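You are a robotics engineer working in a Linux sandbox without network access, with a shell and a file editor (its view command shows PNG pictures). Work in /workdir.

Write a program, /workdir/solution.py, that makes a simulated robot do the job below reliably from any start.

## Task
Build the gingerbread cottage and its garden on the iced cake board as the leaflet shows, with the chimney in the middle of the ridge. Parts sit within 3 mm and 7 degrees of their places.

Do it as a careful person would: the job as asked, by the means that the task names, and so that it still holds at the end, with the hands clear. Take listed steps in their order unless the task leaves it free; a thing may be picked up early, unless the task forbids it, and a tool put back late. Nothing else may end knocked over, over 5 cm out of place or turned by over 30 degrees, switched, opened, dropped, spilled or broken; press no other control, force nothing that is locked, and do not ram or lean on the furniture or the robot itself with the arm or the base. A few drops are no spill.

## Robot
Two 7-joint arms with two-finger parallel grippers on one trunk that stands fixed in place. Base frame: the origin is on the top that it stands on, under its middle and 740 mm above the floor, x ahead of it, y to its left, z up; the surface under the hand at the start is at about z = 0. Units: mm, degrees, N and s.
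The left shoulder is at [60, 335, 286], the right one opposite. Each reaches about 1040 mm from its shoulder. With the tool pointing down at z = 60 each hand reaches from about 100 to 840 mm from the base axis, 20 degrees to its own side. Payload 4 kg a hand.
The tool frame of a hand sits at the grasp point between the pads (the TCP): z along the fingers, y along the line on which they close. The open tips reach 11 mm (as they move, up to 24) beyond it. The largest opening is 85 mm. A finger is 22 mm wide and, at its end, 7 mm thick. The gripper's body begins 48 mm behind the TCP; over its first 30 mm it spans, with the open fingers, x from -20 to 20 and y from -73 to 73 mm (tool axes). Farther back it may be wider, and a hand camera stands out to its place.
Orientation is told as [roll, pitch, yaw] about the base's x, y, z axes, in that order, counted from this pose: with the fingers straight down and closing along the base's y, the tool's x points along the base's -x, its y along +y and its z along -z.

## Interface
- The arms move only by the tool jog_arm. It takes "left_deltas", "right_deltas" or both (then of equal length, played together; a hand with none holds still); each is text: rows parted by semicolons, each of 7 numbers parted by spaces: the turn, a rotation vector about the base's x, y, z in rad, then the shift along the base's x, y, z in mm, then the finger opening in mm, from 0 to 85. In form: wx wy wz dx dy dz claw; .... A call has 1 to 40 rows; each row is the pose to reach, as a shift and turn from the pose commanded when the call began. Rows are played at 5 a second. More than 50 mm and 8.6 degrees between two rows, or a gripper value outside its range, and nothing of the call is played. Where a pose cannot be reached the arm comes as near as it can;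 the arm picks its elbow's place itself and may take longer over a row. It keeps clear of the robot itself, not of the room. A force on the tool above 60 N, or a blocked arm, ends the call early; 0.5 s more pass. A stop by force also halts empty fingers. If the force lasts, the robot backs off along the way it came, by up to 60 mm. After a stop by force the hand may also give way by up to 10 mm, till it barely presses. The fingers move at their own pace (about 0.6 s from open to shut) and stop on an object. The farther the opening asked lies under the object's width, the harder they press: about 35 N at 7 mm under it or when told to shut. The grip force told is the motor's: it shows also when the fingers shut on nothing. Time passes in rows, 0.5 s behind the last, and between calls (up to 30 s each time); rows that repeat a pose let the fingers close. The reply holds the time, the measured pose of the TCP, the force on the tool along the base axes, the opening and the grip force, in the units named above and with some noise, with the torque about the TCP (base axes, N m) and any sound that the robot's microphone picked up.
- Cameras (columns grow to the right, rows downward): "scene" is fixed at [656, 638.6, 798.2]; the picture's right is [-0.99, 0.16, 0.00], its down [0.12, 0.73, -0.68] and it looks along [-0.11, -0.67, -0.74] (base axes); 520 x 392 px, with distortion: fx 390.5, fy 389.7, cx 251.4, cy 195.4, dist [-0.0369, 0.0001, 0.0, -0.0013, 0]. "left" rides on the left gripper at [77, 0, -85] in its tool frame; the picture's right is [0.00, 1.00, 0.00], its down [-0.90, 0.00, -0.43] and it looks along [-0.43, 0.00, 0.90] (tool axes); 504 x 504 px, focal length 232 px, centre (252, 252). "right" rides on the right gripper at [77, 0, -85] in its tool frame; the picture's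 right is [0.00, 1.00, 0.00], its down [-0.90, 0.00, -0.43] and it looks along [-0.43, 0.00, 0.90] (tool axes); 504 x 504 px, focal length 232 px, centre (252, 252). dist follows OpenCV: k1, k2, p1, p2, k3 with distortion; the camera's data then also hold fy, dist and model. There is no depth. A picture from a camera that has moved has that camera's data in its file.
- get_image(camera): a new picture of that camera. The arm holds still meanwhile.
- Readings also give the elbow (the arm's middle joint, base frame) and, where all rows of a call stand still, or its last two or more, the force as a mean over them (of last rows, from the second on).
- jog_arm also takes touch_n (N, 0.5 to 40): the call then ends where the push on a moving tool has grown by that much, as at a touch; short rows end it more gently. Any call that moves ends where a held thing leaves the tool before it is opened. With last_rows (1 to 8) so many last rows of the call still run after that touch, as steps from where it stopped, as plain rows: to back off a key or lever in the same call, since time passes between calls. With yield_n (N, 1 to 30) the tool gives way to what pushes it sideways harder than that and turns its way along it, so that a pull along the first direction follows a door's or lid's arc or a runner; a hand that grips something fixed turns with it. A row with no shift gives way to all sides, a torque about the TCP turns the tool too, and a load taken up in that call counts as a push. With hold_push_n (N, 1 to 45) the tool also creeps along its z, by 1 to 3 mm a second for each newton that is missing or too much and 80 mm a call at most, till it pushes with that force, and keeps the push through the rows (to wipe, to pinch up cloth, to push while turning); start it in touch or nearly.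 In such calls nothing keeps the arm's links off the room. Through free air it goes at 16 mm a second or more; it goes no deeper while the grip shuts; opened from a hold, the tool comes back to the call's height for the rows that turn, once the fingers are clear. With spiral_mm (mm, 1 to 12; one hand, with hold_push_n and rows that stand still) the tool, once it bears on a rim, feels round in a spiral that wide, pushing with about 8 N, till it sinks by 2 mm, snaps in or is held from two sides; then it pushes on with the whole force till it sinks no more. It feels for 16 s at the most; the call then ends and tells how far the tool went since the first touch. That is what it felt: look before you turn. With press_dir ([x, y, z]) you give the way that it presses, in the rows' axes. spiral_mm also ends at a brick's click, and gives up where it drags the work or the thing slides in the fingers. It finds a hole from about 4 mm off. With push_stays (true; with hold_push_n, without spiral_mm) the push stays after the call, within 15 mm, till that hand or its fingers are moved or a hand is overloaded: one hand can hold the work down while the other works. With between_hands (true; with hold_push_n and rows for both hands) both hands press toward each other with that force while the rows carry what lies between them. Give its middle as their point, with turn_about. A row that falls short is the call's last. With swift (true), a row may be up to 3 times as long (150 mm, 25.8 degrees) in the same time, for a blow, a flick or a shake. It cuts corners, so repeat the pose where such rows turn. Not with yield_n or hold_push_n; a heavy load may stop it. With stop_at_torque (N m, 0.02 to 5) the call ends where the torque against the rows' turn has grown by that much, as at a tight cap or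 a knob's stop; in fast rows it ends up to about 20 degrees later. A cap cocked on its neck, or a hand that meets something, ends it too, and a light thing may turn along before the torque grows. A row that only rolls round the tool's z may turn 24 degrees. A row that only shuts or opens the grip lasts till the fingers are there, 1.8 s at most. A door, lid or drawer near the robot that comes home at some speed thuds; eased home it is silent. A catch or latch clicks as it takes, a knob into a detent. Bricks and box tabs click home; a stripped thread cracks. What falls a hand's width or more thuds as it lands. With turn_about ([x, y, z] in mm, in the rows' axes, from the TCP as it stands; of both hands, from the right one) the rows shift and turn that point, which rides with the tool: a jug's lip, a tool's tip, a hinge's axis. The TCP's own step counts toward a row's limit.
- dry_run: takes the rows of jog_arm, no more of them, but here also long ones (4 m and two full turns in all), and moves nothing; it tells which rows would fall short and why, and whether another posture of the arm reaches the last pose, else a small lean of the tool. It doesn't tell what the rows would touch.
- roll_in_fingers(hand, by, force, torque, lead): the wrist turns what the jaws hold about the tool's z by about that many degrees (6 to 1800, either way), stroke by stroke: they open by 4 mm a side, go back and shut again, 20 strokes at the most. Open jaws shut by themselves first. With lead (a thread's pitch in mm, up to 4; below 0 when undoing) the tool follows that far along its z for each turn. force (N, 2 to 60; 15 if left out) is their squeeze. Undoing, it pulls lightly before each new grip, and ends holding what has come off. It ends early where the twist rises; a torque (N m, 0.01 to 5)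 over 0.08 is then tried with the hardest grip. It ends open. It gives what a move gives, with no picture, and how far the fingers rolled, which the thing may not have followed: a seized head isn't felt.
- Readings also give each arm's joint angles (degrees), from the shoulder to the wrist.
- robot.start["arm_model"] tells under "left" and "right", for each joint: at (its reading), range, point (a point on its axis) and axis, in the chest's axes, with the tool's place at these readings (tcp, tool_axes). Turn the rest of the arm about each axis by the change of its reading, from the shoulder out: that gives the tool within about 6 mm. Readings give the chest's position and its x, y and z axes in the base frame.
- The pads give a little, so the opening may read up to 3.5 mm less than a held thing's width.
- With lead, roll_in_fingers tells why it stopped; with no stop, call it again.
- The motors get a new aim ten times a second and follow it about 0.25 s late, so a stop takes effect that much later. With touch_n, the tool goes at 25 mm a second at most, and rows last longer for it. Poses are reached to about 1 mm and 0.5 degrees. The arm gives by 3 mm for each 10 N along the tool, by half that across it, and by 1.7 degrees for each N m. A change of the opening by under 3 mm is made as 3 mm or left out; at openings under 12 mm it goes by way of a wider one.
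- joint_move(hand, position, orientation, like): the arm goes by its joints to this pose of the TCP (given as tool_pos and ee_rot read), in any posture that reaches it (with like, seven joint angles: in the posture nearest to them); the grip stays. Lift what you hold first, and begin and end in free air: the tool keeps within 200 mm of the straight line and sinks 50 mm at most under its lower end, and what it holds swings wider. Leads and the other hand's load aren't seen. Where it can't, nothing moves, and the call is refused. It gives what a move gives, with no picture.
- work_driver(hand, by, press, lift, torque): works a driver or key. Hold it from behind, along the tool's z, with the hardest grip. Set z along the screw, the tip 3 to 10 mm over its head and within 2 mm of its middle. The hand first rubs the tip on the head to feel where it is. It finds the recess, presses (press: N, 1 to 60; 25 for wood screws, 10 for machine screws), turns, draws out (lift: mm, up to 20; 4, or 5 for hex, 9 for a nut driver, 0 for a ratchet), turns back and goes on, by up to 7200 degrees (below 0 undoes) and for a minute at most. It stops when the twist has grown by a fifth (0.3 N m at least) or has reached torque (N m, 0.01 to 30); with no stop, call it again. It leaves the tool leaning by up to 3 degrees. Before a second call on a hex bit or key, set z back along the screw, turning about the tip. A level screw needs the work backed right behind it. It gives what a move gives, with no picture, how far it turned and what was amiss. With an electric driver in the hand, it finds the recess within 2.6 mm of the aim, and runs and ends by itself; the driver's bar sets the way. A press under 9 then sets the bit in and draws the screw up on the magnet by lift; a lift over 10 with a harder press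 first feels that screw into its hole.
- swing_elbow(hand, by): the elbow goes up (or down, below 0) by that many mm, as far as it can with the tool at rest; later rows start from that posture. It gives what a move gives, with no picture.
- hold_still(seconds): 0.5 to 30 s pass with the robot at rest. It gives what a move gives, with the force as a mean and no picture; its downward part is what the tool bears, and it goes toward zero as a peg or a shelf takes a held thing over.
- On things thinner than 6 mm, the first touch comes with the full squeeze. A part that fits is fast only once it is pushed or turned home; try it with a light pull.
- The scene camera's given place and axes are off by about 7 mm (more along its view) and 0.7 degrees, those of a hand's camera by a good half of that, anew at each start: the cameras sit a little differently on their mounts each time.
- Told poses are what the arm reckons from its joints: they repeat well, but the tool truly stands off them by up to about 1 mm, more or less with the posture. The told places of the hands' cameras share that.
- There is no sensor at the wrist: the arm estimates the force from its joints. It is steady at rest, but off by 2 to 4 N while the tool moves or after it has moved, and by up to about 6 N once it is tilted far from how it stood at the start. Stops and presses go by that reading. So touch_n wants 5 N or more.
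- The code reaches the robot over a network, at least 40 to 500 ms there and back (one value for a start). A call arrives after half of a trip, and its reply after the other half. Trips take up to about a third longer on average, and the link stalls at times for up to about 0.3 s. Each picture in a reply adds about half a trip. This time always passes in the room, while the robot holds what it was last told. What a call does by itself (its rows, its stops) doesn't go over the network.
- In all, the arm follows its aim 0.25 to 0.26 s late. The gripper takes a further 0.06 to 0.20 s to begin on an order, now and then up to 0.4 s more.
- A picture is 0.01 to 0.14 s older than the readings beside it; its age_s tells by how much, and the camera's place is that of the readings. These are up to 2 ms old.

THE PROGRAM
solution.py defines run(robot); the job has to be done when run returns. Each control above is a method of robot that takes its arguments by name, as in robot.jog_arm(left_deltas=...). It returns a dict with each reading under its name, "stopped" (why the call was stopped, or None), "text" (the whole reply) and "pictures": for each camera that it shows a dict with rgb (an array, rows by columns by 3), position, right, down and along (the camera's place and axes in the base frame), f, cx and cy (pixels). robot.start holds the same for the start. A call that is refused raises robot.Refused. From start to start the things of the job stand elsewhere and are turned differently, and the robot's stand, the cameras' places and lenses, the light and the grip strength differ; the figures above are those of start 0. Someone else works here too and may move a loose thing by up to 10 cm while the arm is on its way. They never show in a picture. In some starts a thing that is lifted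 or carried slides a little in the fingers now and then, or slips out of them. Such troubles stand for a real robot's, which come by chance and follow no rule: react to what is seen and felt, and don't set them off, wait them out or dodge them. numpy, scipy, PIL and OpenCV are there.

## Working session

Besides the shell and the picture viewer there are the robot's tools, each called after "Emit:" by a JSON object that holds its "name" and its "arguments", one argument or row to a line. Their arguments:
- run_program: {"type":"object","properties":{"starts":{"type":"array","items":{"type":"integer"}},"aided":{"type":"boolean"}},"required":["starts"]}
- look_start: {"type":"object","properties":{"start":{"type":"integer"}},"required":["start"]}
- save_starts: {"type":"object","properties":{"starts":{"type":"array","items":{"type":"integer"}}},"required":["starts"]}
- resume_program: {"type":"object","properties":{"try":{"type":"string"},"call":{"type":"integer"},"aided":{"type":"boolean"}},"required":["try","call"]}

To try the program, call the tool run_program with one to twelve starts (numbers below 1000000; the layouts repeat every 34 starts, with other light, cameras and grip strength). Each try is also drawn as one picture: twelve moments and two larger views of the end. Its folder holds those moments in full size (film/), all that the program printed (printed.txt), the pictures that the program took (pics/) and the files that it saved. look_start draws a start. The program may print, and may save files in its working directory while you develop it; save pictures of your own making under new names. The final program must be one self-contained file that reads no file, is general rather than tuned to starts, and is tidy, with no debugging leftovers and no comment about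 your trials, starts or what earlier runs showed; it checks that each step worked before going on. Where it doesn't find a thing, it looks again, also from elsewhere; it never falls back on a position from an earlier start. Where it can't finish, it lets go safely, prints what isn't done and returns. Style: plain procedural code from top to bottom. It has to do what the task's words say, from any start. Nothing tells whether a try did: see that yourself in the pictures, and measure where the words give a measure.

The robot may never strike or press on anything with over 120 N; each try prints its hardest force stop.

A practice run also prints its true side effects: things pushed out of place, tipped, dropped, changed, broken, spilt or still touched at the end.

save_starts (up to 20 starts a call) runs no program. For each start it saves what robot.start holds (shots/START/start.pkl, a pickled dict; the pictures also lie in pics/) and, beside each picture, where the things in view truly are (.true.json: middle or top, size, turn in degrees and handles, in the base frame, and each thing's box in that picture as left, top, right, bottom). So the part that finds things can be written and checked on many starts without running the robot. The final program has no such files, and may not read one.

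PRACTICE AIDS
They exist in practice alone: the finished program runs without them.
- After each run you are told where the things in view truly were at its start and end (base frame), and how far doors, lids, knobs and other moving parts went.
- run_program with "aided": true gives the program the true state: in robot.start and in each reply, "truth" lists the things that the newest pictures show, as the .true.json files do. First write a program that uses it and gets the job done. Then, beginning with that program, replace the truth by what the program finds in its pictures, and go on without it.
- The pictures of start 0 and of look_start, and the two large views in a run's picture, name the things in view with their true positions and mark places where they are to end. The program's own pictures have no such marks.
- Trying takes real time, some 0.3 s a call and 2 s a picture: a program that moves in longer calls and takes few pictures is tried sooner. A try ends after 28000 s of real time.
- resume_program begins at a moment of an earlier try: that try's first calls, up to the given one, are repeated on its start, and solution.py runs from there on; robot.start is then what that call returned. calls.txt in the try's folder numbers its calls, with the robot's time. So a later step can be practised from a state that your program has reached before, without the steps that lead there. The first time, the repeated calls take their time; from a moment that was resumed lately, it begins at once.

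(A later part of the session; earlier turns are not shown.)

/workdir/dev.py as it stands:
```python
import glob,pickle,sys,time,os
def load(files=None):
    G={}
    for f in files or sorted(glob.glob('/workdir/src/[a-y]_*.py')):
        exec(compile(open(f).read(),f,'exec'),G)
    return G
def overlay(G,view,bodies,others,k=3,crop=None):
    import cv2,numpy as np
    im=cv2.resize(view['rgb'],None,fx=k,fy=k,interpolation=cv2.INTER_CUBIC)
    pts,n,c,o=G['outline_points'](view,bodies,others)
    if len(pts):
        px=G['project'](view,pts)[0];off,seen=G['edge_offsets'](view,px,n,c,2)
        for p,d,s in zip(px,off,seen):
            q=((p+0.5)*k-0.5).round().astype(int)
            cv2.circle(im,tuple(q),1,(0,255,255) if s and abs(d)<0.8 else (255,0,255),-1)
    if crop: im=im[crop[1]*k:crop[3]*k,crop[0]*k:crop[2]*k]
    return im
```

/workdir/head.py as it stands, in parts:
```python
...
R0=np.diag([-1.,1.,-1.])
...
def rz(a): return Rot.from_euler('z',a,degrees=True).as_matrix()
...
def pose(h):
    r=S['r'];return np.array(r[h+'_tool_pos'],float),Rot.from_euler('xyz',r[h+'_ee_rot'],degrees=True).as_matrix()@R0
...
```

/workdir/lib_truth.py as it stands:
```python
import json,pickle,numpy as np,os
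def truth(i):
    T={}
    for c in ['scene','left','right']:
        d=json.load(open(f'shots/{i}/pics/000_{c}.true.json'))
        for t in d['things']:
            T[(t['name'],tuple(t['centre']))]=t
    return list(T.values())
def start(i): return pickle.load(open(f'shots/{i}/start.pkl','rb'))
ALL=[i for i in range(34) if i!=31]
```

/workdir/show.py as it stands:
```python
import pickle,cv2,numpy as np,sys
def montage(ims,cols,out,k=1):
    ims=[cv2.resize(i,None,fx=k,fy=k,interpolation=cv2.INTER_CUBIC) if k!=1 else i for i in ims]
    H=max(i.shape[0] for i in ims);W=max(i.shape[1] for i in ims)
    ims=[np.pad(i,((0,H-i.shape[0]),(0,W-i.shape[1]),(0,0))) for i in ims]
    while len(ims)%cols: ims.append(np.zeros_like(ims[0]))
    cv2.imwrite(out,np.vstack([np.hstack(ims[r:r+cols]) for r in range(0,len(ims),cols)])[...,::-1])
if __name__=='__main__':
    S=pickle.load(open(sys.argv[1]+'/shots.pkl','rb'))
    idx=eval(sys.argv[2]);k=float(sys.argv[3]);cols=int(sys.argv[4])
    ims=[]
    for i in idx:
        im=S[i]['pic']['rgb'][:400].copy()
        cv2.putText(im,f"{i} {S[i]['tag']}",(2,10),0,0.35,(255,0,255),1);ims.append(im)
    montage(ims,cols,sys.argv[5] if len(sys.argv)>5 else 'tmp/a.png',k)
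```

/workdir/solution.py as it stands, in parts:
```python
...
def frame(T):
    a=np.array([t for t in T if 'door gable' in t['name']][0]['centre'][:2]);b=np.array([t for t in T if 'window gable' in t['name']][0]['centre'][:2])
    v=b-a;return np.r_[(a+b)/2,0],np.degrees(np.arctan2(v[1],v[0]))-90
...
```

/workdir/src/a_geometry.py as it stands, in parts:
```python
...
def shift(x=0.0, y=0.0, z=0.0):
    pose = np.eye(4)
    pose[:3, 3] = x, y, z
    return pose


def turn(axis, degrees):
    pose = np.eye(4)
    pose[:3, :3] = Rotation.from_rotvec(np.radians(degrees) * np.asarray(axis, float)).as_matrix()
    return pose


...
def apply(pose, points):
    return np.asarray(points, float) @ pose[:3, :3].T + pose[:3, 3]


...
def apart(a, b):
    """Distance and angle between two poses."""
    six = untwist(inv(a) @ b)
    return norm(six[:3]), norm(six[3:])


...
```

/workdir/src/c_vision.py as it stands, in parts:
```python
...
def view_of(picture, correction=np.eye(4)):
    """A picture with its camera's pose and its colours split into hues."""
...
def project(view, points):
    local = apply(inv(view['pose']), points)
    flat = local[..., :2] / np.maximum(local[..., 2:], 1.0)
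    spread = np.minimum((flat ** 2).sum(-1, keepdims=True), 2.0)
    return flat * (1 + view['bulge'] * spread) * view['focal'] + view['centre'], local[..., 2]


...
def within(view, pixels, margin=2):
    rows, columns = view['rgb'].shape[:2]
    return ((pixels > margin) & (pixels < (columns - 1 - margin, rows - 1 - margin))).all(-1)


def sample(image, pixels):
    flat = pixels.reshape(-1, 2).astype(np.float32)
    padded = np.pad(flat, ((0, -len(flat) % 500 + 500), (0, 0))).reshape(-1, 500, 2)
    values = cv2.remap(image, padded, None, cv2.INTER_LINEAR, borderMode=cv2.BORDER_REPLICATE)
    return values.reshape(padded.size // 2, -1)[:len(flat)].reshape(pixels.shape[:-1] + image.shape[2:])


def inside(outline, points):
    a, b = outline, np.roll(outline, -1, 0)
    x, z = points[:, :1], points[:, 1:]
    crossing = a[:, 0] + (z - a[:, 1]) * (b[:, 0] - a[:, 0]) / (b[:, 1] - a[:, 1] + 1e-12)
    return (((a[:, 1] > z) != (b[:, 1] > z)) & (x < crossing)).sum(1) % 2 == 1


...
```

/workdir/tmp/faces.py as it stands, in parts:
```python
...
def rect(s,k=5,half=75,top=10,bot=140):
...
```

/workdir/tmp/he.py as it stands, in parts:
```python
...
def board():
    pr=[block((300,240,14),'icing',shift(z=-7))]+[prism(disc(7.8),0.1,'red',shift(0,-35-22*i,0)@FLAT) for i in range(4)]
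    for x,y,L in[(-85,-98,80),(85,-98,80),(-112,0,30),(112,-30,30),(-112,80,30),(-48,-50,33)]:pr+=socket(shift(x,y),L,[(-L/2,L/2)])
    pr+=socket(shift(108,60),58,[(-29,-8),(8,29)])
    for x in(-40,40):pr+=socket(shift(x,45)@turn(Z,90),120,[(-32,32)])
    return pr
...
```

View /workdir/tmp/a.png

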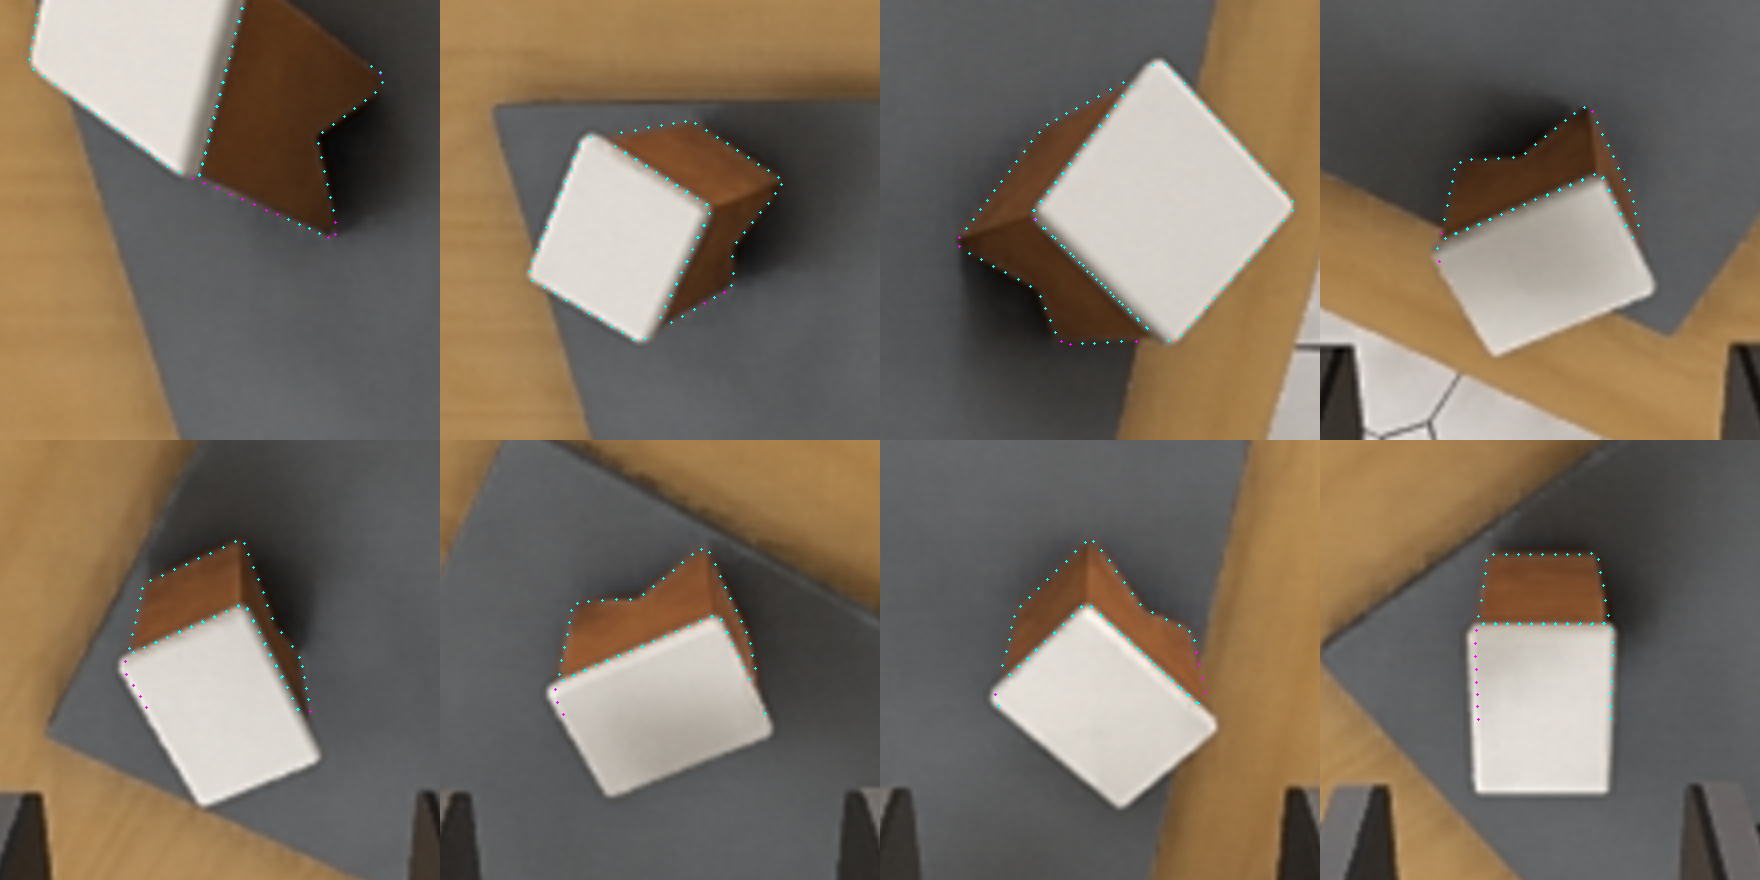

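```bash
cd /workdir && cat > tmp/f5.py <<'E'
import sys;sys.path.insert(0,'.');sys.path.insert(0,'tmp')
from faces import *
A=pickle.load(open('tmp/faces.pkl','rb'));B=pickle.load(open('runs/006_start7/shots.pkl','rb'))
g=lambda S,n:[s for s in S if s['tag']==n+' face'][0]
ims=[]
for S,n in [(A,'tall'),(A,'shortA'),(A,'cat')]:
    im=rect(g(S,n),k=9,half=30,top=5,bot=105)
    for a in range(0,60,5):
        for b in range(0,110,5):cv2.circle(im,(a*9,b*9),1,(0,255,255),-1)
    ims.append(im)
montage(ims,3,'tmp/a.png')
E
python3 tmp/f5.py
```

```text
(no output)
```

View /workdir/tmp/a.png

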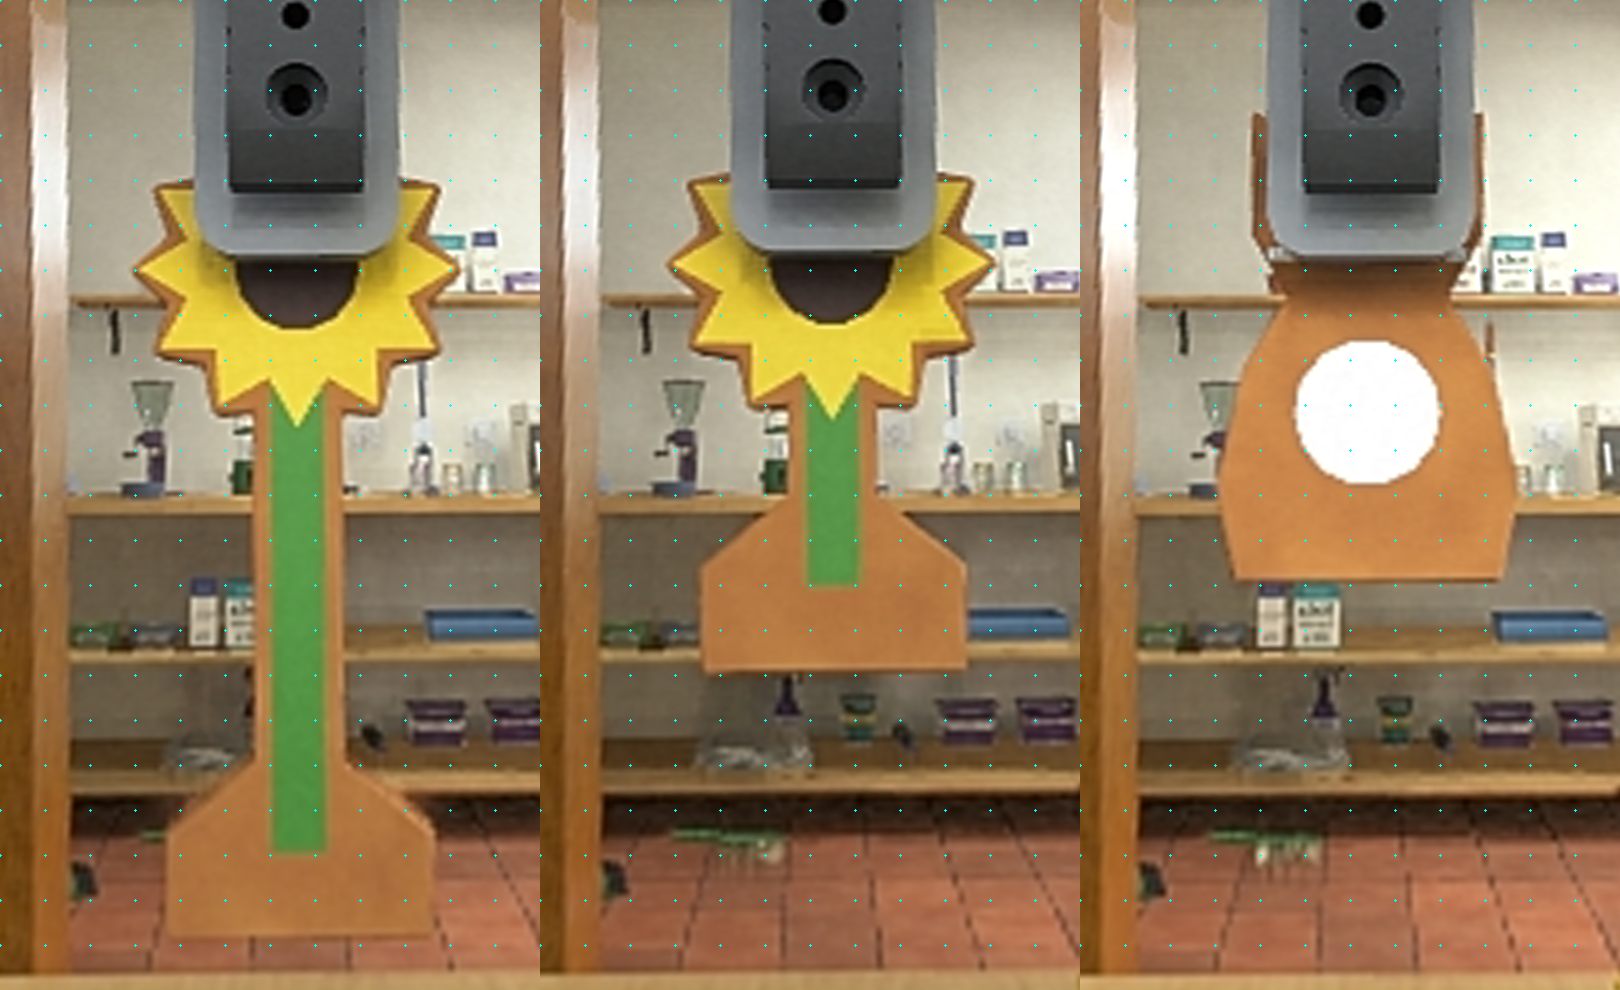

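```bash
cd /workdir && cat > src/b_model.py <<'E'


# ---------------------------------------------------------------- the kit
# A body is a pose and a list of prisms. A prism is an outline in x and z, with a thickness along y.
# A part's origin is the middle of its foot. On the board, x runs along the fences and the path leads to -y.
# In the rack, x leads from the gables to the fences.

THICK = 7.0
MAT_TOP = 9.0
BOARD_TOP = 23.0
HOUSE = shift(0, 45)
FLAT = turn(X, -90)
QUARTER = turn(Z, 90)
HALF = turn(Z, 180)


def prism(outline, thick, colour, at=np.eye(4)):
    outline = np.array(outline, float)
    near, far = (np.insert(outline, 1, y, axis=1) for y in (-thick / 2, thick / 2))
    starts = np.vstack([near, far, near])
    ends = np.vstack([np.roll(near, -1, 0), np.roll(far, -1, 0), far])
    return dict(outline=outline, half=thick / 2, colour=colour, at=at, low=near.min(0), high=far.max(0),
                starts=apply(at, starts), ends=apply(at, ends))


def block(size, colour, at=np.eye(4)):
    x, z = size[0] / 2, size[2] / 2
    return prism([(-x, -z), (x, -z), (x, z), (-x, z)], size[1], colour, at)


def mirrored(right_half):
    return right_half + [(-x, z) for x, z in reversed(right_half) if x != 0]


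def disc(radius):
    return [(radius * np.cos(a), radius * np.sin(a)) for a in np.radians(np.arange(0, 360, 22.5))]


def sunflower(middle):
    petals = [(r * np.sin(a), middle - r * np.cos(a))
              for a, r in zip(np.radians(np.arange(30, 181, 15)), [18.3, 15.2] * 6)]
    return mirrored([(15, 0), (15, 12), (5, 19), (5, middle - 15)] + [(round(x, 2), z) for x, z in petals])


def ribs(at, spans, colour, height):
    """Ribs along both faces of a part, over the given spans."""
    return [block((b - a, 5, height), colour, at @ shift((a + b) / 2, side * 6.7, height / 2))
            for a, b in spans for side in (-1, 1)]


def socket(at, foot, spans):
    """The piped ribs round a part's foot."""
    ends = [block((5, 14, 6), 'green', at @ shift(side * (foot / 2 + 3.25), 0, 3)) for side in (-1, 1)]
    return ribs(at, spans, 'green', 6) + ends


GABLE = mirrored([(33.6, 0), (35.6, 4), (35.6, 30), (44.4, 30), (44.4, 4), (46.4, 0), (61, 0), (61, 53),
                  (66, 58), (61, 63), (56, 58), (0, 114)])

# For each kind: its outline, the length of its foot, how high the fingertips take it, and its places in the rack.
KINDS = {
    'wall': (mirrored([(60, 0), (60, 58), (50.4, 58), (48.4, 54), (48.4, 29), (39.6, 29), (39.6, 54), (37.6, 58)]),
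             120, 36, [(130, -245), (130, 245)]),
    'door gable': (GABLE, 122, 86, [(0, -245)]),
    'window gable': (GABLE, 122, 86, [(0, 245)]),
    'roof slab': (mirrored([(39.4, 0), (39.4, 9), (48.6, 9), (48.6, 0), (62, 0), (62, 88)]),
                  124, 70, [(65, -245), (65, 245)]),
    'lower tree half': (mirrored([(29, 0), (29, 10), (9.5, 66), (6.4, 66), (4.4, 62), (4.4, 33)]), 58, 42, [(195, 215)]),
    'upper tree half': (mirrored([(4.4, 34), (4.4, 4), (6.4, 0), (29, 0), (29, 10), (3, 86)]), 58, 69, [(195, 310)]),
    'tall sunflower': (sunflower(75), 30, 70, [(195, -345)]),
    'short sunflower': (sunflower(46), 30, 41, [(195, -275), (195, -205)]),
    'cat': (mirrored([(15, 0), (16.7, 10), (14, 24), (9.3, 31.5), (13, 37.5), (13, 53), (6, 47)]), 33, 29, [(260, -320)]),
    'fence': (mirrored([(40, 0), (40, 25), (32, 32), (24, 25), (16, 32), (8, 25), (0, 32)]),
              80, 12, [(260, -225), (260, 225)]),
}
CHIMNEY = [prism(mirrored([(0, 12.5), (12.5, 0), (15, 0), (15, 36)]), 22, 'brown'), block((32, 24, 4), 'snow', shift(z=38))]


def on_roof(side, lean=45.0):
    """A slab with its notches on the pegs of one side, leaning from the upright towards the ridge."""
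    pegs = HOUSE @ turn(Z, side * 90) @ shift(0, -56, 58) @ turn(X, -45)
    return pegs @ shift(z=THICK * np.sin(np.radians(45 - lean))) @ turn(X, 45 - lean) @ shift(0, -THICK / 2, -9)


# The leaflet's steps in their order: what goes where on the board.
STEPS = [
    ('wall', HOUSE @ shift(-40) @ QUARTER), ('wall', HOUSE @ shift(40) @ QUARTER),
    ('door gable', HOUSE @ shift(0, -44)), ('window gable', HOUSE @ shift(0, 44)),
    ('roof slab', on_roof(-1)), ('roof slab', on_roof(1)),
    ('chimney', HOUSE @ shift(z=111.4)),
    ('lower tree half', shift(108, 60)), ('upper tree half', shift(108, 60) @ QUARTER),
    ('tall sunflower', shift(-112, 80)), ('short sunflower', shift(-112, 0)), ('short sunflower', shift(112, -30)),
    ('cat', shift(-48, -50)),
    ('fence', shift(-85, -98)), ('fence', shift(85, -98)),
]


def board_prisms():
    prisms = [block((300, 240, 14), 'icing', shift(z=-7))]
    prisms += [prism(disc(7.8), 0.1, 'red', shift(0, y) @ FLAT) for y in (-35, -57, -79, -101)]
    for kind, place in STEPS:
        if kind == 'wall':
            prisms += socket(place, 120, [(-32, 32)])
        elif kind == 'lower tree half':
            prisms += socket(place, 58, [(-29, -8), (8, 29)])
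        elif kind in ('tall sunflower', 'short sunflower', 'cat', 'fence'):
            foot = KINDS[kind][1]
            prisms += socket(place, foot, [(-foot / 2, foot / 2)])
    return prisms


def rack_and_parts():
    """The grey mat with its rails, and the flat parts as they stand between them."""
    prisms, parts = [block((350, 860, MAT_TOP), 'mat', shift(135, 0, -MAT_TOP / 2))], []
    for kind, (outline, foot, _, places) in KINDS.items():
        for x, y in places:
            home = shift(x, y) @ QUARTER
            prisms += ribs(home, [(-foot / 2, foot / 2)], 'rail', 8)
            parts.append(dict(kind=kind, home=home, pose=home, prisms=[prism(outline, THICK, 'brown')], on='rack'))
    return dict(pose=np.eye(4), prisms=prisms), parts


def gripper_prisms(opening):
    """The hand and its camera in the tool's frame."""
    y, tip = opening / 2, 23.5 - 12.5 * (opening / 85) ** 3
    finger = [(y, tip), (y + 7.5, tip), (y + 15, tip - 20), (y + 19, tip - 38), (y, tip - 38)]
    links = [(y, tip - 38), (y + 21, tip - 38), (y + 30, tip - 52), (max(66, y + 30), -62), (66, -78), (0, -78), (0, -48)]
    prisms = [prism(outline, thick, 'dark', turn(Z, angle))
              for outline, thick in ((finger, 23), (links, 40)) for angle in (-90, 90)]
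    return prisms + [prism(disc(45), 130, 'dark', shift(z=-143) @ FLAT)]
E
python3 - <<'E'
s=open('/workdir/src/c_vision.py').read()
s+='''

def marks_of(bodies):
    """Points spread through the green and brown prisms, as the bodies stand."""
    marks = []
    for body in bodies:
        for solid in body['prisms']:
            if solid['colour'] in ('green', 'brown'):
                cells = [np.linspace(a, b, 2 * int((b - a) / 16 + 1) + 1)[1::2] for a, b in zip(solid['low'], solid['high'])]
                points = np.stack(np.meshgrid(*cells), -1).reshape(-1, 3)
                points = apply(body['pose'] @ solid['at'], points[inside(solid['outline'], points[:, ::2])])
                marks += [(solid['colour'], point) for point in points]
    return marks


def colour_mask(view, colour):
    red, green, blue = np.moveaxis(view['rgb'].astype(np.float32), 2, 0)
    warm, yellow = (red - green) / (red + green + blue + 30), (green - blue) / (red + green + blue + 30)
    if colour == 'green':
        return np.clip(np.minimum(-warm, yellow) / 0.08, 0, 1)
    return np.clip(np.minimum(warm - 0.06, warm - 0.75 * yellow) / 0.05, 0, 1) * (yellow > 0.3 * warm)


def search(views, bodies, height, step=4):
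    """Where on the table the bodies, given about their origin, match the colours best: the score and the pose."""
    marks = marks_of(bodies)
    border = int(max(norm(point[:2]) for _, point in marks) / step) + 2
    xs, ys = (np.arange(low - border * step, high + border * step, step) for low, high in ((150, 800), (-500, 500)))
    maps = {}
    for colour, level in {(colour, int(point[2] // 15)) for colour, point in marks}:
        grid = np.stack(np.meshgrid(xs, ys, [height + 15 * level + 6], indexing='ij'), -1)[:, :, 0]
        total, seen = 0.0, 0.0
        for view in views:
            pixels, deep = project(view, grid)
            shown = within(view, pixels) & (deep > 50)
            total, seen = total + shown * sample(colour_mask(view, colour), pixels), seen + shown
        evidence = (total / np.maximum(seen, 1)).astype(np.float32)
        maps[colour, level] = cv2.GaussianBlur(evidence, None, 4 / step) - cv2.GaussianBlur(evidence, None, 24 / step)
    best = (-np.inf, None)
    for yaw in range(0, 360, 2):
        offsets = np.rint(apply(turn(Z, yaw), [point for _, point in marks])[:, :2] / step).astype(int) + border
        score = sum(maps[colour, int(point[2] // 15)][i:i + len(xs) - 2 * border, j:j + len(ys) - 2 * border]
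                    for (colour, point), (i, j) in zip(marks, offsets)) / len(marks)
        i, j = np.unravel_index(score.argmax(), score.shape)
        if score[i, j] > best[0]:
            best = (score[i, j], shift(xs[i + border], ys[j + border], height) @ turn(Z, yaw))
    return best
'''
open('/workdir/src/c_vision.py','w').write(s)
E
cat > tmp/t_search.py <<'E'
import sys,time;sys.path.insert(0,'.')
from dev import *
globals().update(load())
from lib_truth import *
for i in ALL:
    s=start(i);T=truth(i);g=lambda n:[t for t in T if n in t['name']][0]
    b=g('cake');a=np.array(g('door')['centre'][:2]);w=np.array(g('window')['centre'][:2]);v=w-a
    B=shift(*b['centre'][:2],23)@turn(Z,b['yaw']);R=shift(*(a+w)/2,9)@turn(Z,np.degrees(np.arctan2(v[1],v[0]))-90)
    views=[view_of(p) for p in s['pictures'].values()]
    t=time.time();sb,pb=search(views,[dict(pose=np.eye(4),prisms=board_prisms())],23)
    sr,pr=search(views,rack_and_parts()[1],9)
    print(i,round(sb,2),np.round(apart(B,pb),1),round(sr,2),np.round(apart(R,pr),1),round(time.time()-t,1))
E
python3 tmp/t_search.py
```

```text
0 0.46 [4.1 1. ] 0.35 [3.4 1.2] 1.5
1 0.29 [1. 0.] 0.25 [9.1 1.1] 1.4
2 0.29 [3.2 1. ] 0.31 [4.  0.6] 1.4
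3 0.41 [2. 1.] 0.33 [1.8 0.7] 1.5
4 0.44 [1.4 0. ] 0.33 [5.6 0.1] 1.5
5 0.21 [7.6 0. ] 0.29 [5.1 0. ] 1.4
6 0.32 [4.2 1. ] 0.29 [9.2 1.2] 1.5
7 0.39 [6.7 0. ] 0.33 [5.1 0. ] 1.4
8 0.42 [3.6 0. ] 0.25 [5.7 0.5] 1.5
9 0.41 [4. 0.] 0.26 [5.  0.2] 1.4
10 0.37 [5.1 0. ] 0.33 [6.  0.2] 1.5
11 0.32 [7.2 1. ] 0.28 [1.5 0.8] 1.5
12 0.34 [3. 1.] 0.27 [1.4 1.2] 1.5
13 0.33 [1. 0.] 0.27 [9.  0.2] 1.5
14 0.37 [2. 1.] 0.27 [8.8 0.8] 1.5
15 0.36 [8.2 1. ] 0.3 [2.9 0.2] 1.5
16 0.42 [2. 0.] 0.39 [2.2 0. ] 1.4
17 0.39 [4.2 1. ] 0.27 [2.2 0.7] 1.5
18 0.44 [2. 0.] 0.35 [2.  0.7] 1.4
19 0.42 [6.7 0. ] 0.32 [5.1 0. ] 1.5
20 0.43 [2.2 0. ] 0.34 [1.4 0. ] 1.4
21 0.31 [7.3 1. ] 0.27 [6.  0.9] 1.4
22 0.24 [5.7 1. ] 0.23 [3.  0.7] 1.4
23 0.36 [6.1 1. ] 0.28 [5.1 0.8] 1.4
24 0.32 [3. 1.] 0.22 [3.6 1.2] 1.4
25 0.36 [6.7 2. ] 0.23 [5.2 0.1] 1.4
26 0.37 [4.1 1. ] 0.28 [9.2 1.4] 1.4
27 0.29 [4. 0.] 0.32 [12.   0.5] 1.4
28 0.27 [8.9 1. ] 0.25 [2. 0.] 1.4
29 0.44 [1. 1.] 0.34 [2.1 0.3] 1.5
30 0.44 [1.4 0. ] 0.31 [2.2 0. ] 1.4
32 0.37 [4. 1.] 0.3 [9.  0.7] 1.4
33 0.35 [9.2 1. ] 0.29 [5.  0.7] 1.5
```

```bash
cd /workdir && cat > tmp/test1.py <<'E'
def run(robot):
    S['r']=robot.start
    np.set_printoptions(precision=2,suppress=True,linewidth=170)
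    for h,s in(('left',1),('right',-1)):
        print(h,S['r'][h+'_joint angles'])
        try:
            S['r']=robot.joint_move(hand=h,position=[450,s*480,300],orientation=[0,0,s*90],like=[-15,25,-10,90,5,70,90])
            print(S['r']['text'][-300:]);print(S['r'][h+'_joint angles'],S['r'][h+'_tool_pos'],S['r'][h+'_elbow'],S['r']['t'])
        except robot.Refused as e: print('REF',e)
    h='right'
    def show(tag,aim):
        p,Q=pose(h);print(tag,p-aim[0],np.degrees(Rot.from_matrix(Q@aim[1].T).as_rotvec()),S['r'][h+'_joint angles'],S['r']['t'])
    aim=[np.array([450,-480,300.]),rz(-90)@R0]
    def mv(p,Q,n=1,tail=0,**kw):
        w=Rot.from_matrix(Q@aim[1].T).as_rotvec();d=np.array(p)-aim[0]
        rows=[np.r_[w*min(k/n,1),d*min(k/n,1),20] for k in range(1,n+1+tail)]
        S['r']=robot.jog_arm(right_deltas=';'.join(' '.join('%.5f'%v for v in r) for r in rows),**kw)
        aim[0]=np.array(p,float);aim[1]=Q
    show('start',aim)
    mv([500,-50,200],rz(-150)@R0,16);show('moved',aim)
    for k in range(3):S['r']=robot.hold_still(seconds=0.5);show('hold',aim)
    for d in([0,0,-20],[0.5,0,0],[0.5,0,0],[-0.5,0,0],[0,0.5,0],[0,-0.5,0],[0,-.3,0],[0,0,-15],[0,0,0],[2,2,0],[0,0,30]):
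        mv(aim[0]+d,aim[1],1 if max(map(abs,d))<5 else 4);show(str(d),aim)
        S['r']=robot.hold_still(seconds=0.5);show('   hold',aim)
    mv(aim[0]+[0,0,-20],aim[1],4,touch_n=8);show('touch',aim)
    S['r']=robot.hold_still(seconds=0.5);show('   hold',aim)
    mv([600,200,200],rz(-250)@R0,16,2);show('moved',aim)
    S['r']=robot.hold_still(seconds=0.5);show('   hold',aim)
    r=robot.dry_run(right_deltas='0 0 0 0 0 -100 20;0 0 0 300 0 -100 20');print(r)
    r=robot.dry_run(right_deltas='0 0 0 0 0 -100 20;0 0 1 0 0 -100 20');print(r)
E
cat head.py tmp/test1.py > solution.py
```

```text
(no output)
```

Emit:
{"name": "run_program", "arguments": {
  "starts": [2,15]
}}

```text
start 2: the program ran to its end; ended at 47 s after 34 calls; force stops 0; side effects: none; picture: runs/010_start2/film.png
truly, at the start (base frame, mm): iced cake board middle [507.0, -63.0, 20.0], turned 91.0 degrees; gingerbread side wall middle [514.0, -308.0, 38.0], turned 91.0 degrees; gingerbread side wall middle [509.0, 182.0, 38.0], turned 91.0 degrees; gingerbread door gable middle [384.0, -309.0, 66.0], turned 91.0 degrees; gingerbread window gable middle [379.0, 181.0, 66.0], turned 91.0 degrees; gingerbread roof slab middle [449.0, -309.0, 53.0], turned 91.0 degrees; gingerbread roof slab middle [444.0, 181.0, 53.0], turned 91.0 degrees; gingerbread lower tree half middle [574.0, 153.0, 42.0], turned 91.0 degrees; gingerbread upper tree half middle [573.0, 248.0, 52.0], turned 91.0 degrees; gingerbread tall sunflower middle [580.0, -407.0, 56.0], turned 91.0 degrees; gingerbread short sunflower middle [580.0, -337.0, 41.0], turned 91.0 degrees; gingerbread short sunflower middle [579.0, -267.0, 41.0], turned 91.0 degrees; gingerbread cat middle [645.0, -381.0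, 36.0], turned 91.0 degrees; gingerbread fence middle [644.0, -286.0, 25.0], turned 91.0 degrees; gingerbread fence middle [639.0, 164.0, 25.0], turned 91.0 degrees; gingerbread chimney middle [660.0, 314.0, 29.0], turned 145.0 degrees
truly, at the end (base frame, mm): iced cake board middle [507.0, -63.0, 20.0], turned 91.0 degrees; gingerbread side wall middle [514.0, -308.0, 38.0], turned 91.0 degrees; gingerbread side wall middle [509.0, 182.0, 38.0], turned 91.0 degrees; gingerbread window gable middle [379.0, 181.0, 66.0], turned 91.0 degrees; gingerbread roof slab middle [449.0, -309.0, 53.0], turned 91.0 degrees; gingerbread roof slab middle [444.0, 181.0, 53.0], turned 91.0 degrees; gingerbread lower tree half middle [574.0, 153.0, 42.0], turned 91.0 degrees; gingerbread upper tree half middle [573.0, 248.0, 52.0], turned 91.0 degrees; gingerbread tall sunflower middle [580.0, -407.0, 56.0], turned 91.0 degrees; gingerbread short sunflower middle [580.0, -337.0, 41.0], turned 91.0 degrees; gingerbread short sunflower middle [579.0, -267.0, 41.0], turned 91.0 degrees; gingerbread cat middle [645.0, -381.0, 36.0], turned 91.0 degrees; gingerbread fence middle [644.0, -286.0, 25.0], turned 91.0 degrees; gingerbread fence middle [639.0, 164.0, 25.0], turned 91.0 degrees; gingerbread chimney middle [660.0, 314.0, 29.0], turned 145.0 degrees; gingerbread parts board middle [517.0, -63.0, 10.0], turned 91.0 degrees
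21.4
[0.5, 0, 0] [ 0.2  0.  -0.2] [0.09 0.05 0.2 ] [27.0, 35.5, -8.8, 81.5, 5.6, 63.4, -6.5] 22.2
   hold [ 0.1  0.  -0.2] [0.09 0.05 0.2 ] [27.0, 35.5, -8.8, 81.5, 5.6, 63.4, -6.5] 23.3
[-0.5, 0, 0] [ 0.6  0.  -0.2] [0.09 0.05 0.2 ] [27.0, 35.5, -8.8, 81.5, 5.6, 63.4, -6.5] 24.1
   hold [ 0.6  0.  -0.2] [0.09 0.05 0.2 ] [27.0, 35.5, -8.8, 81.5, 5.6, 63.4, -6.5] 25.2
[0, 0.5, 0] [ 0.6 -0.5 -0.2] [0.09 0.05 0.2 ] [27.0, 35.5, -8.8, 81.5, 5.6, 63.4, -6.5] 26.0
   hold [ 0.6 -0.5 -0.2] [0.09 0.05 0.2 ] [27.0, 35.5, -8.8, 81.5, 5.6, 63.4, -6.5] 27.0
[0, -0.5, 0] [ 0.6  0.  -0.2] [0.09 0.05 0.2 ] [27.0, 35.5, -8.8, 81.5, 5.6, 63.4, -6.5] 27.8
   hold [ 0.6  0.  -0.2] [0.09 0.05 0.2 ] [27.0, 35.5, -8.8, 81.5, 5.6, 63.4, -6.5] 28.9
[0, -0.3, 0] [ 0.6  0.3 -0.2] [0.09 0.05 0.2 ] [27.0, 35.5, -8.8, 81.5, 5.6, 63.4, -6.5] 29.7
   hold [ 0.6  0.3 -0.2] [0.09 0.05 0.2 ] [27.0, 35.5, -8.8, 81.5, 5.6, 63.4, -6.5] 30.7
[0, 0, -15] [ 0.4 -0.4 -0.4] [0.09 0.05 0.2 ] [27.0, 36.4, -8.7, 82.8, 5.8, 61.2, -6.6] 32.1
   hold [ 0.3 -0.4 -0.1] [0.09 0.05 0.2 ] [27.0, 36.4, -8.7, 82.9, 5.7, 61.2, -6.6] 33.2
[0, 0, 0] [ 0.2 -0.4 -0.1] [0.09 0.05 0.2 ] [27.0, 36.4, -8.7, 82.9, 5.7, 61.2, -6.6] 33.9
   hold [ 0.3 -0.4 -0.1] [0.09 0.05 0.2 ] [27.0, 36.4, -8.7, 82.9, 5.7, 61.2, -6.6] 35.0
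[2, 2, 0] [-0.1 -0.2  0.2] [0.09 0.05 0.2 ] [27.1, 36.7, -8.7, 82.2, 5.8, 61.5, -6.6] 35.8
   hold [ 0.  -0.3  0.1] [0.09 0.05 0.2 ] [27.1, 36.7, -8.7, 82.2, 5.8, 61.5, -6.6] 36.9
[0, 0, 30] [-0.2 -0.2  0. ] [ 0.14 -0.04  0.2 ] [27.0, 34.8, -8.9, 79.6, 5.4, 65.9, -6.4] 38.3
   hold [-0.2 -0.2 -0.2] [0.09 0.05 0.2 ] [27.1, 34.9, -8.9, 79.5, 5.4, 66.0, -6.4] 39.3
touch [-0.1  0.  -0.7] [0.09 0.05 0.2 ] [27.1, 36.1, -8.7, 81.4, 5.6, 62.9, -6.6] 40.7
   hold [-0.2  0.  -0.2] [0.09 0.05 0.2 ] [27.1, 36.0, -8.7, 81.4, 5.6, 62.9, -6.6] 41.8
moved [-22.3 -54.   -6.2] [-0.07 -0.28 21.7 ] [42.8, 71.8, 10.2, 2.0, -9.8, 106.1, -90.6] 45.3
   hold [-22.3 -54.1  -5.7] [-0.07 -0.28 21.8 ] [42.8, 71.7, 10.2, 2.1, -9.8, 106.1, -90.5] 46.5
{'stopped': None, 'text': 'right hand would fall short: row 2 (row 2: joint 4 at its end (1 is at the shoulder); short by 266.0 mm and 0.0 degrees; no clear posture reaches the last pose from here)', 'right hand would fall short': 'row 2 (row 2: joint 4 at its end (1 is at the shoulder); short by 266.0 mm and 0.0 degrees; no clear posture reaches the last pose from here)', 'pictures': {}}
{'stopped': None, 'text': 'every row is in reach', 'every row is in reach': '', 'pictures': {}}

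start 15: the program ran to its end; ended at 53 s after 34 calls; force stops 0; side effects: none; picture: runs/010_start15/film.png
truly, at the start (base frame, mm): iced cake board middle [548.0, 124.0, 20.0], turned -171.0 degrees; gingerbread side wall middle [517.0, -138.0, 38.0], turned 92.0 degrees; gingerbread side wall middle [502.0, 351.0, 38.0], turned 92.0 degrees; gingerbread door gable middle [387.0, -142.0, 66.0], turned 92.0 degrees; gingerbread window gable middle [372.0, 347.0, 66.0], turned 92.0 degrees; gingerbread roof slab middle [452.0, -140.0, 53.0], turned 92.0 degrees; gingerbread roof slab middle [437.0, 349.0, 53.0], turned 92.0 degrees; gingerbread lower tree half middle [568.0, 323.0, 42.0], turned 92.0 degrees; gingerbread upper tree half middle [565.0, 418.0, 52.0], turned 92.0 degrees; gingerbread tall sunflower middle [585.0, -236.0, 56.0], turned 92.0 degrees; gingerbread short sunflower middle [583.0, -166.0, 41.0], turned 92.0 degrees; gingerbread short sunflower middle [581.0, -96.0, 41.0], turned 92.0 degrees; gingerbread cat middle [650.0, -209.0, 36.0], turned 92.0 degrees; gingerbread fence middle [647.0, -114.0, 25.0], turned 92.0 degrees; gingerbread fence middle [633.0, 335.0, 25.0], turned 92.0 degrees; gingerbread chimney middle [708.0, 342.0, 16.0], turned -139.0 degrees
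truly, at the end (base frame, mm): iced cake board middle [548.0, 124.0, 20.0], turned -171.0 degrees; gingerbread side wall middle [517.0, -138.0, 38.0], turned 92.0 degrees; gingerbread side wall middle [502.0, 351.0, 38.0], turned 92.0 degrees; gingerbread window gable middle [372.0, 347.0, 66.0], turned 92.0 degrees; gingerbread roof slab middle [452.0, -140.0, 53.0], turned 92.0 degrees; gingerbread roof slab middle [437.0, 349.0, 53.0], turned 92.0 degrees; gingerbread lower tree half middle [568.0, 323.0, 42.0], turned 92.0 degrees; gingerbread upper tree half middle [565.0, 418.0, 52.0], turned 92.0 degrees; gingerbread tall sunflower middle [585.0, -236.0, 56.0], turned 92.0 degrees; gingerbread short sunflower middle [583.0, -166.0, 41.0], turned 92.0 degrees; gingerbread short sunflower middle [581.0, -96.0, 41.0], turned 92.0 degrees; gingerbread cat middle [650.0, -209.0, 36.0], turned 92.0 degrees; gingerbread fence middle [647.0, -114.0, 25.0], turned 92.0 degrees; gingerbread fence middle [633.0, 335.0, 25.0], turned 92.0 degrees; gingerbread chimney middle [708.0, 342.0, 16.0], turned -139.0 degrees; gingerbread parts board middle [515.0, 107.0, 10.0], turned 92.0 degrees
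.5, -6.9] 26.9
[0.5, 0, 0] [ 0.4  0.1 -0.2] [0.09 0.05 0.  ] [26.8, 35.6, -9.1, 81.3, 5.8, 63.6, -6.8] 27.7
   hold [ 0.3  0.1 -0.1] [0.09 0.05 0.  ] [26.8, 35.6, -9.1, 81.3, 5.8, 63.6, -6.8] 28.8
[-0.5, 0, 0] [ 0.8  0.1 -0.1] [0.09 0.05 0.  ] [26.8, 35.6, -9.1, 81.3, 5.8, 63.6, -6.8] 29.6
   hold [ 0.8  0.1 -0.1] [0.09 0.05 0.  ] [26.8, 35.6, -9.1, 81.3, 5.8, 63.6, -6.8] 30.7
[0, 0.5, 0] [ 0.   0.4 -0.2] [0.09 0.05 0.1 ] [26.9, 35.5, -9.1, 81.4, 5.8, 63.6, -6.9] 31.5
   hold [ 0.1  0.3 -0.1] [0.09 0.05 0.  ] [26.9, 35.5, -9.1, 81.3, 5.8, 63.6, -6.9] 32.6
[0, -0.5, 0] [ 0.1 -0.4  0. ] [0.09 0.05 0.  ] [26.8, 35.4, -9.1, 81.5, 5.8, 63.5, -6.8] 33.5
   hold [0.  0.1 0. ] [0.09 0.05 0.  ] [26.8, 35.5, -9.1, 81.5, 5.8, 63.5, -6.8] 34.6
[0, -0.3, 0] [0.  0.4 0.1] [0.09 0.05 0.  ] [26.8, 35.5, -9.1, 81.5, 5.8, 63.5, -6.8] 35.4
   hold [0.  0.4 0.1] [0.09 0.05 0.  ] [26.8, 35.5, -9.1, 81.5, 5.8, 63.5, -6.8] 36.5
[0, 0, -15] [0.  0.2 0.3] [0.09 0.05 0.1 ] [26.9, 36.4, -9.0, 82.7, 6.0, 61.3, -7.0] 37.9
   hold [-0.1  0.2  0.2] [0.09 0.05 0.  ] [26.9, 36.4, -9.0, 82.8, 6.0, 61.3, -7.0] 38.9
[0, 0, 0] [-0.1  0.2  0.2] [0.09 0.05 0.  ] [26.9, 36.4, -9.0, 82.8, 6.0, 61.3, -7.0] 39.7
   hold [-0.1  0.2  0.2] [0.09 0.05 0.1 ] [26.9, 36.4, -9.0, 82.8, 6.0, 61.3, -7.0] 40.8
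[2, 2, 0] [-0.3 -0.1  0.3] [0.09 0.05 0.1 ] [27.0, 36.7, -9.0, 82.2, 6.0, 61.6, -7.0] 41.6
   hold [-0.1  0.   0.2] [0.09 0.05 0.1 ] [27.0, 36.7, -9.0, 82.1, 6.0, 61.6, -7.0] 42.7
[0, 0, 30] [ 0.  -0.1  0.8] [ 0.14 -0.04  0.  ] [26.8, 34.8, -9.2, 79.5, 5.6, 66.1, -6.7] 44.1
   hold [-0.3 -0.2  0.3] [0.09 0.05 0.  ] [26.9, 34.9, -9.2, 79.5, 5.6, 66.1, -6.7] 45.2
touch [-0.1 -0.2  0.1] [0.09 0.05 0.1 ] [26.9, 36.1, -9.1, 81.3, 5.8, 63.1, -6.9] 46.6
   hold [ 0.  -0.2  0.2] [0.09 0.05 0.  ] [26.9, 36.1, -9.1, 81.3, 5.8, 63.0, -6.9] 47.7
moved [-22.4 -54.1  -6.3] [ 0.02 -0.22 21.6 ] [42.7, 71.7, 11.3, 2.2, -11.1, 106.0, -90.7] 51.2
   hold [-22.3 -54.4  -5.4] [ 0.02 -0.22 21.6 ] [42.7, 71.6, 11.2, 2.2, -11.0, 106.0, -90.6] 52.3
{'stopped': None, 'text': 'right hand would fall short: row 2 (row 2: joint 4 at its end (1 is at the shoulder); short by 266.0 mm and 0.0 degrees; no clear posture reaches the last pose from here)', 'right hand would fall short': 'row 2 (row 2: joint 4 at its end (1 is at the shoulder); short by 266.0 mm and 0.0 degrees; no clear posture reaches the last pose from here)', 'pictures': {}}
{'stopped': None, 'text': 'every row is in reach', 'every row is in reach': '', 'pictures': {}}
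```

```bash
cd /workdir && for s in 2 15; do grep -v "^left_\|^right_\|^chest" runs/010_start$s/printed.txt | head -16 | cut -c1-220; done
```

```text
left [10.0, 35.1, -31.3, 66.9, 17.5, 82.4, 141.1]
2]
[-30.0, 16.2, -11.7, 88.9, 3.3, 75.1, 108.0] [450.1, 480.3, 300.6] [158.0, 393.2, 690.1] 2.6
right [118.0, -43.2, 78.8, 104.0, 42.2, 87.4, 134.3]
.7, -0.2, -0.4]
[-30.2, 16.4, -12.2, 88.9, 3.7, 75.2, 107.5] [450.0, -479.7, 300.1] [159.1, -394.1, 689.9] 9.9
start [0.  0.3 0.1] [-0.1  0.1 -0. ] [-30.2, 16.4, -12.2, 88.9, 3.7, 75.2, 107.5] 9.9
moved [ 0.   0.5 -0.7] [0.  0.  0.2] [27.1, 34.3, -8.9, 79.7, 5.4, 66.5, -6.5] 13.9
hold [-0.1  0.  -0.3] [0.09 0.05 0.2 ] [27.0, 34.2, -8.9, 79.8, 5.4, 66.4, -6.4] 15.0
hold [-0.1  0.  -0.4] [0.09 0.05 0.2 ] [27.0, 34.2, -8.9, 79.8, 5.4, 66.4, -6.4] 16.1
hold [-0.1  0.  -0.4] [0.09 0.05 0.2 ] [27.0, 34.2, -8.9, 79.8, 5.4, 66.4, -6.4] 17.1
[0, 0, -20] [ 0.   0.1 -0.6] [0.09 0.05 0.2 ] [27.1, 35.4, -8.8, 81.6, 5.6, 63.4, -6.6] 18.5
   hold [ 0.1  0.1 -0.1] [0.09 0.05 0.2 ] [27.1, 35.4, -8.8, 81.6, 5.6, 63.4, -6.6] 19.6
[0.5, 0, 0] [-0.4  0.1 -0.2] [0.09 0.05 0.2 ] [27.1, 35.4, -8.8, 81.6, 5.6, 63.4, -6.6] 20.4
   hold [-0.4  0.1 -0.2] [0.09 0.05 0.2 ] [27.1, 35.4, -8.8, 81.6, 5.6, 63.4, -6.6] 21.4
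[0.5, 0, 0] [ 0.2  0.  -0.2] [0.09 0.05 0.2 ] [27.0, 35.5, -8.8, 81.5, 5.6, 63.4, -6.5] 22.2
left [-48.6, 22.1, -0.4, 80.2, 0.2, 77.7, -131.8]
.1, -0.1, 0.0]
[-31.4, 16.4, -13.6, 88.9, 3.9, 75.1, 107.5] [450.2, 480.0, 300.7] [156.9, 396.0, 690.1] 12.8
right [8.0, 23.8, -31.3, 88.3, 12.8, 71.5, 138.8]
2, 0.0]
[-30.7, 16.4, -12.7, 88.9, 3.7, 75.0, 107.4] [449.9, -479.9, 299.8] [158.1, -395.1, 690.0] 15.3
start [-0.1  0.1 -0.2] [ 0.   0.  -0.1] [-30.7, 16.4, -12.7, 88.9, 3.7, 75.0, 107.4] 15.3
moved [ 0.   0.4 -0.5] [ 0.04  0.14 -0.  ] [26.9, 34.3, -9.2, 79.6, 5.6, 66.5, -6.8] 19.2
hold [-0.1  0.  -0.2] [0.09 0.05 0.1 ] [26.8, 34.2, -9.3, 79.7, 5.5, 66.5, -6.7] 20.3
hold [-0.2  0.  -0.2] [0.09 0.05 0.1 ] [26.8, 34.3, -9.3, 79.7, 5.5, 66.5, -6.7] 21.4
hold [-0.2  0.  -0.2] [0.09 0.05 0.1 ] [26.8, 34.3, -9.3, 79.7, 5.5, 66.5, -6.7] 22.5
[0, 0, -20] [-0.5  0.  -0.6] [0.04 0.14 0.1 ] [26.9, 35.5, -9.1, 81.6, 5.8, 63.5, -6.9] 23.9
   hold [0.  0.3 0.3] [0.09 0.05 0.  ] [26.8, 35.4, -9.1, 81.6, 5.8, 63.5, -6.9] 25.0
[0.5, 0, 0] [-0.5  0.2  0.2] [0.09 0.05 0.  ] [26.8, 35.4, -9.1, 81.6, 5.8, 63.5, -6.9] 25.8
   hold [-0.5  0.2  0.2] [0.09 0.05 0.  ] [26.8, 35.4, -9.1, 81.6, 5.8, 63.5, -6.9] 26.9
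[0.5, 0, 0] [ 0.4  0.1 -0.2] [0.09 0.05 0.  ] [26.8, 35.6, -9.1, 81.3, 5.8, 63.6, -6.8] 27.7
```

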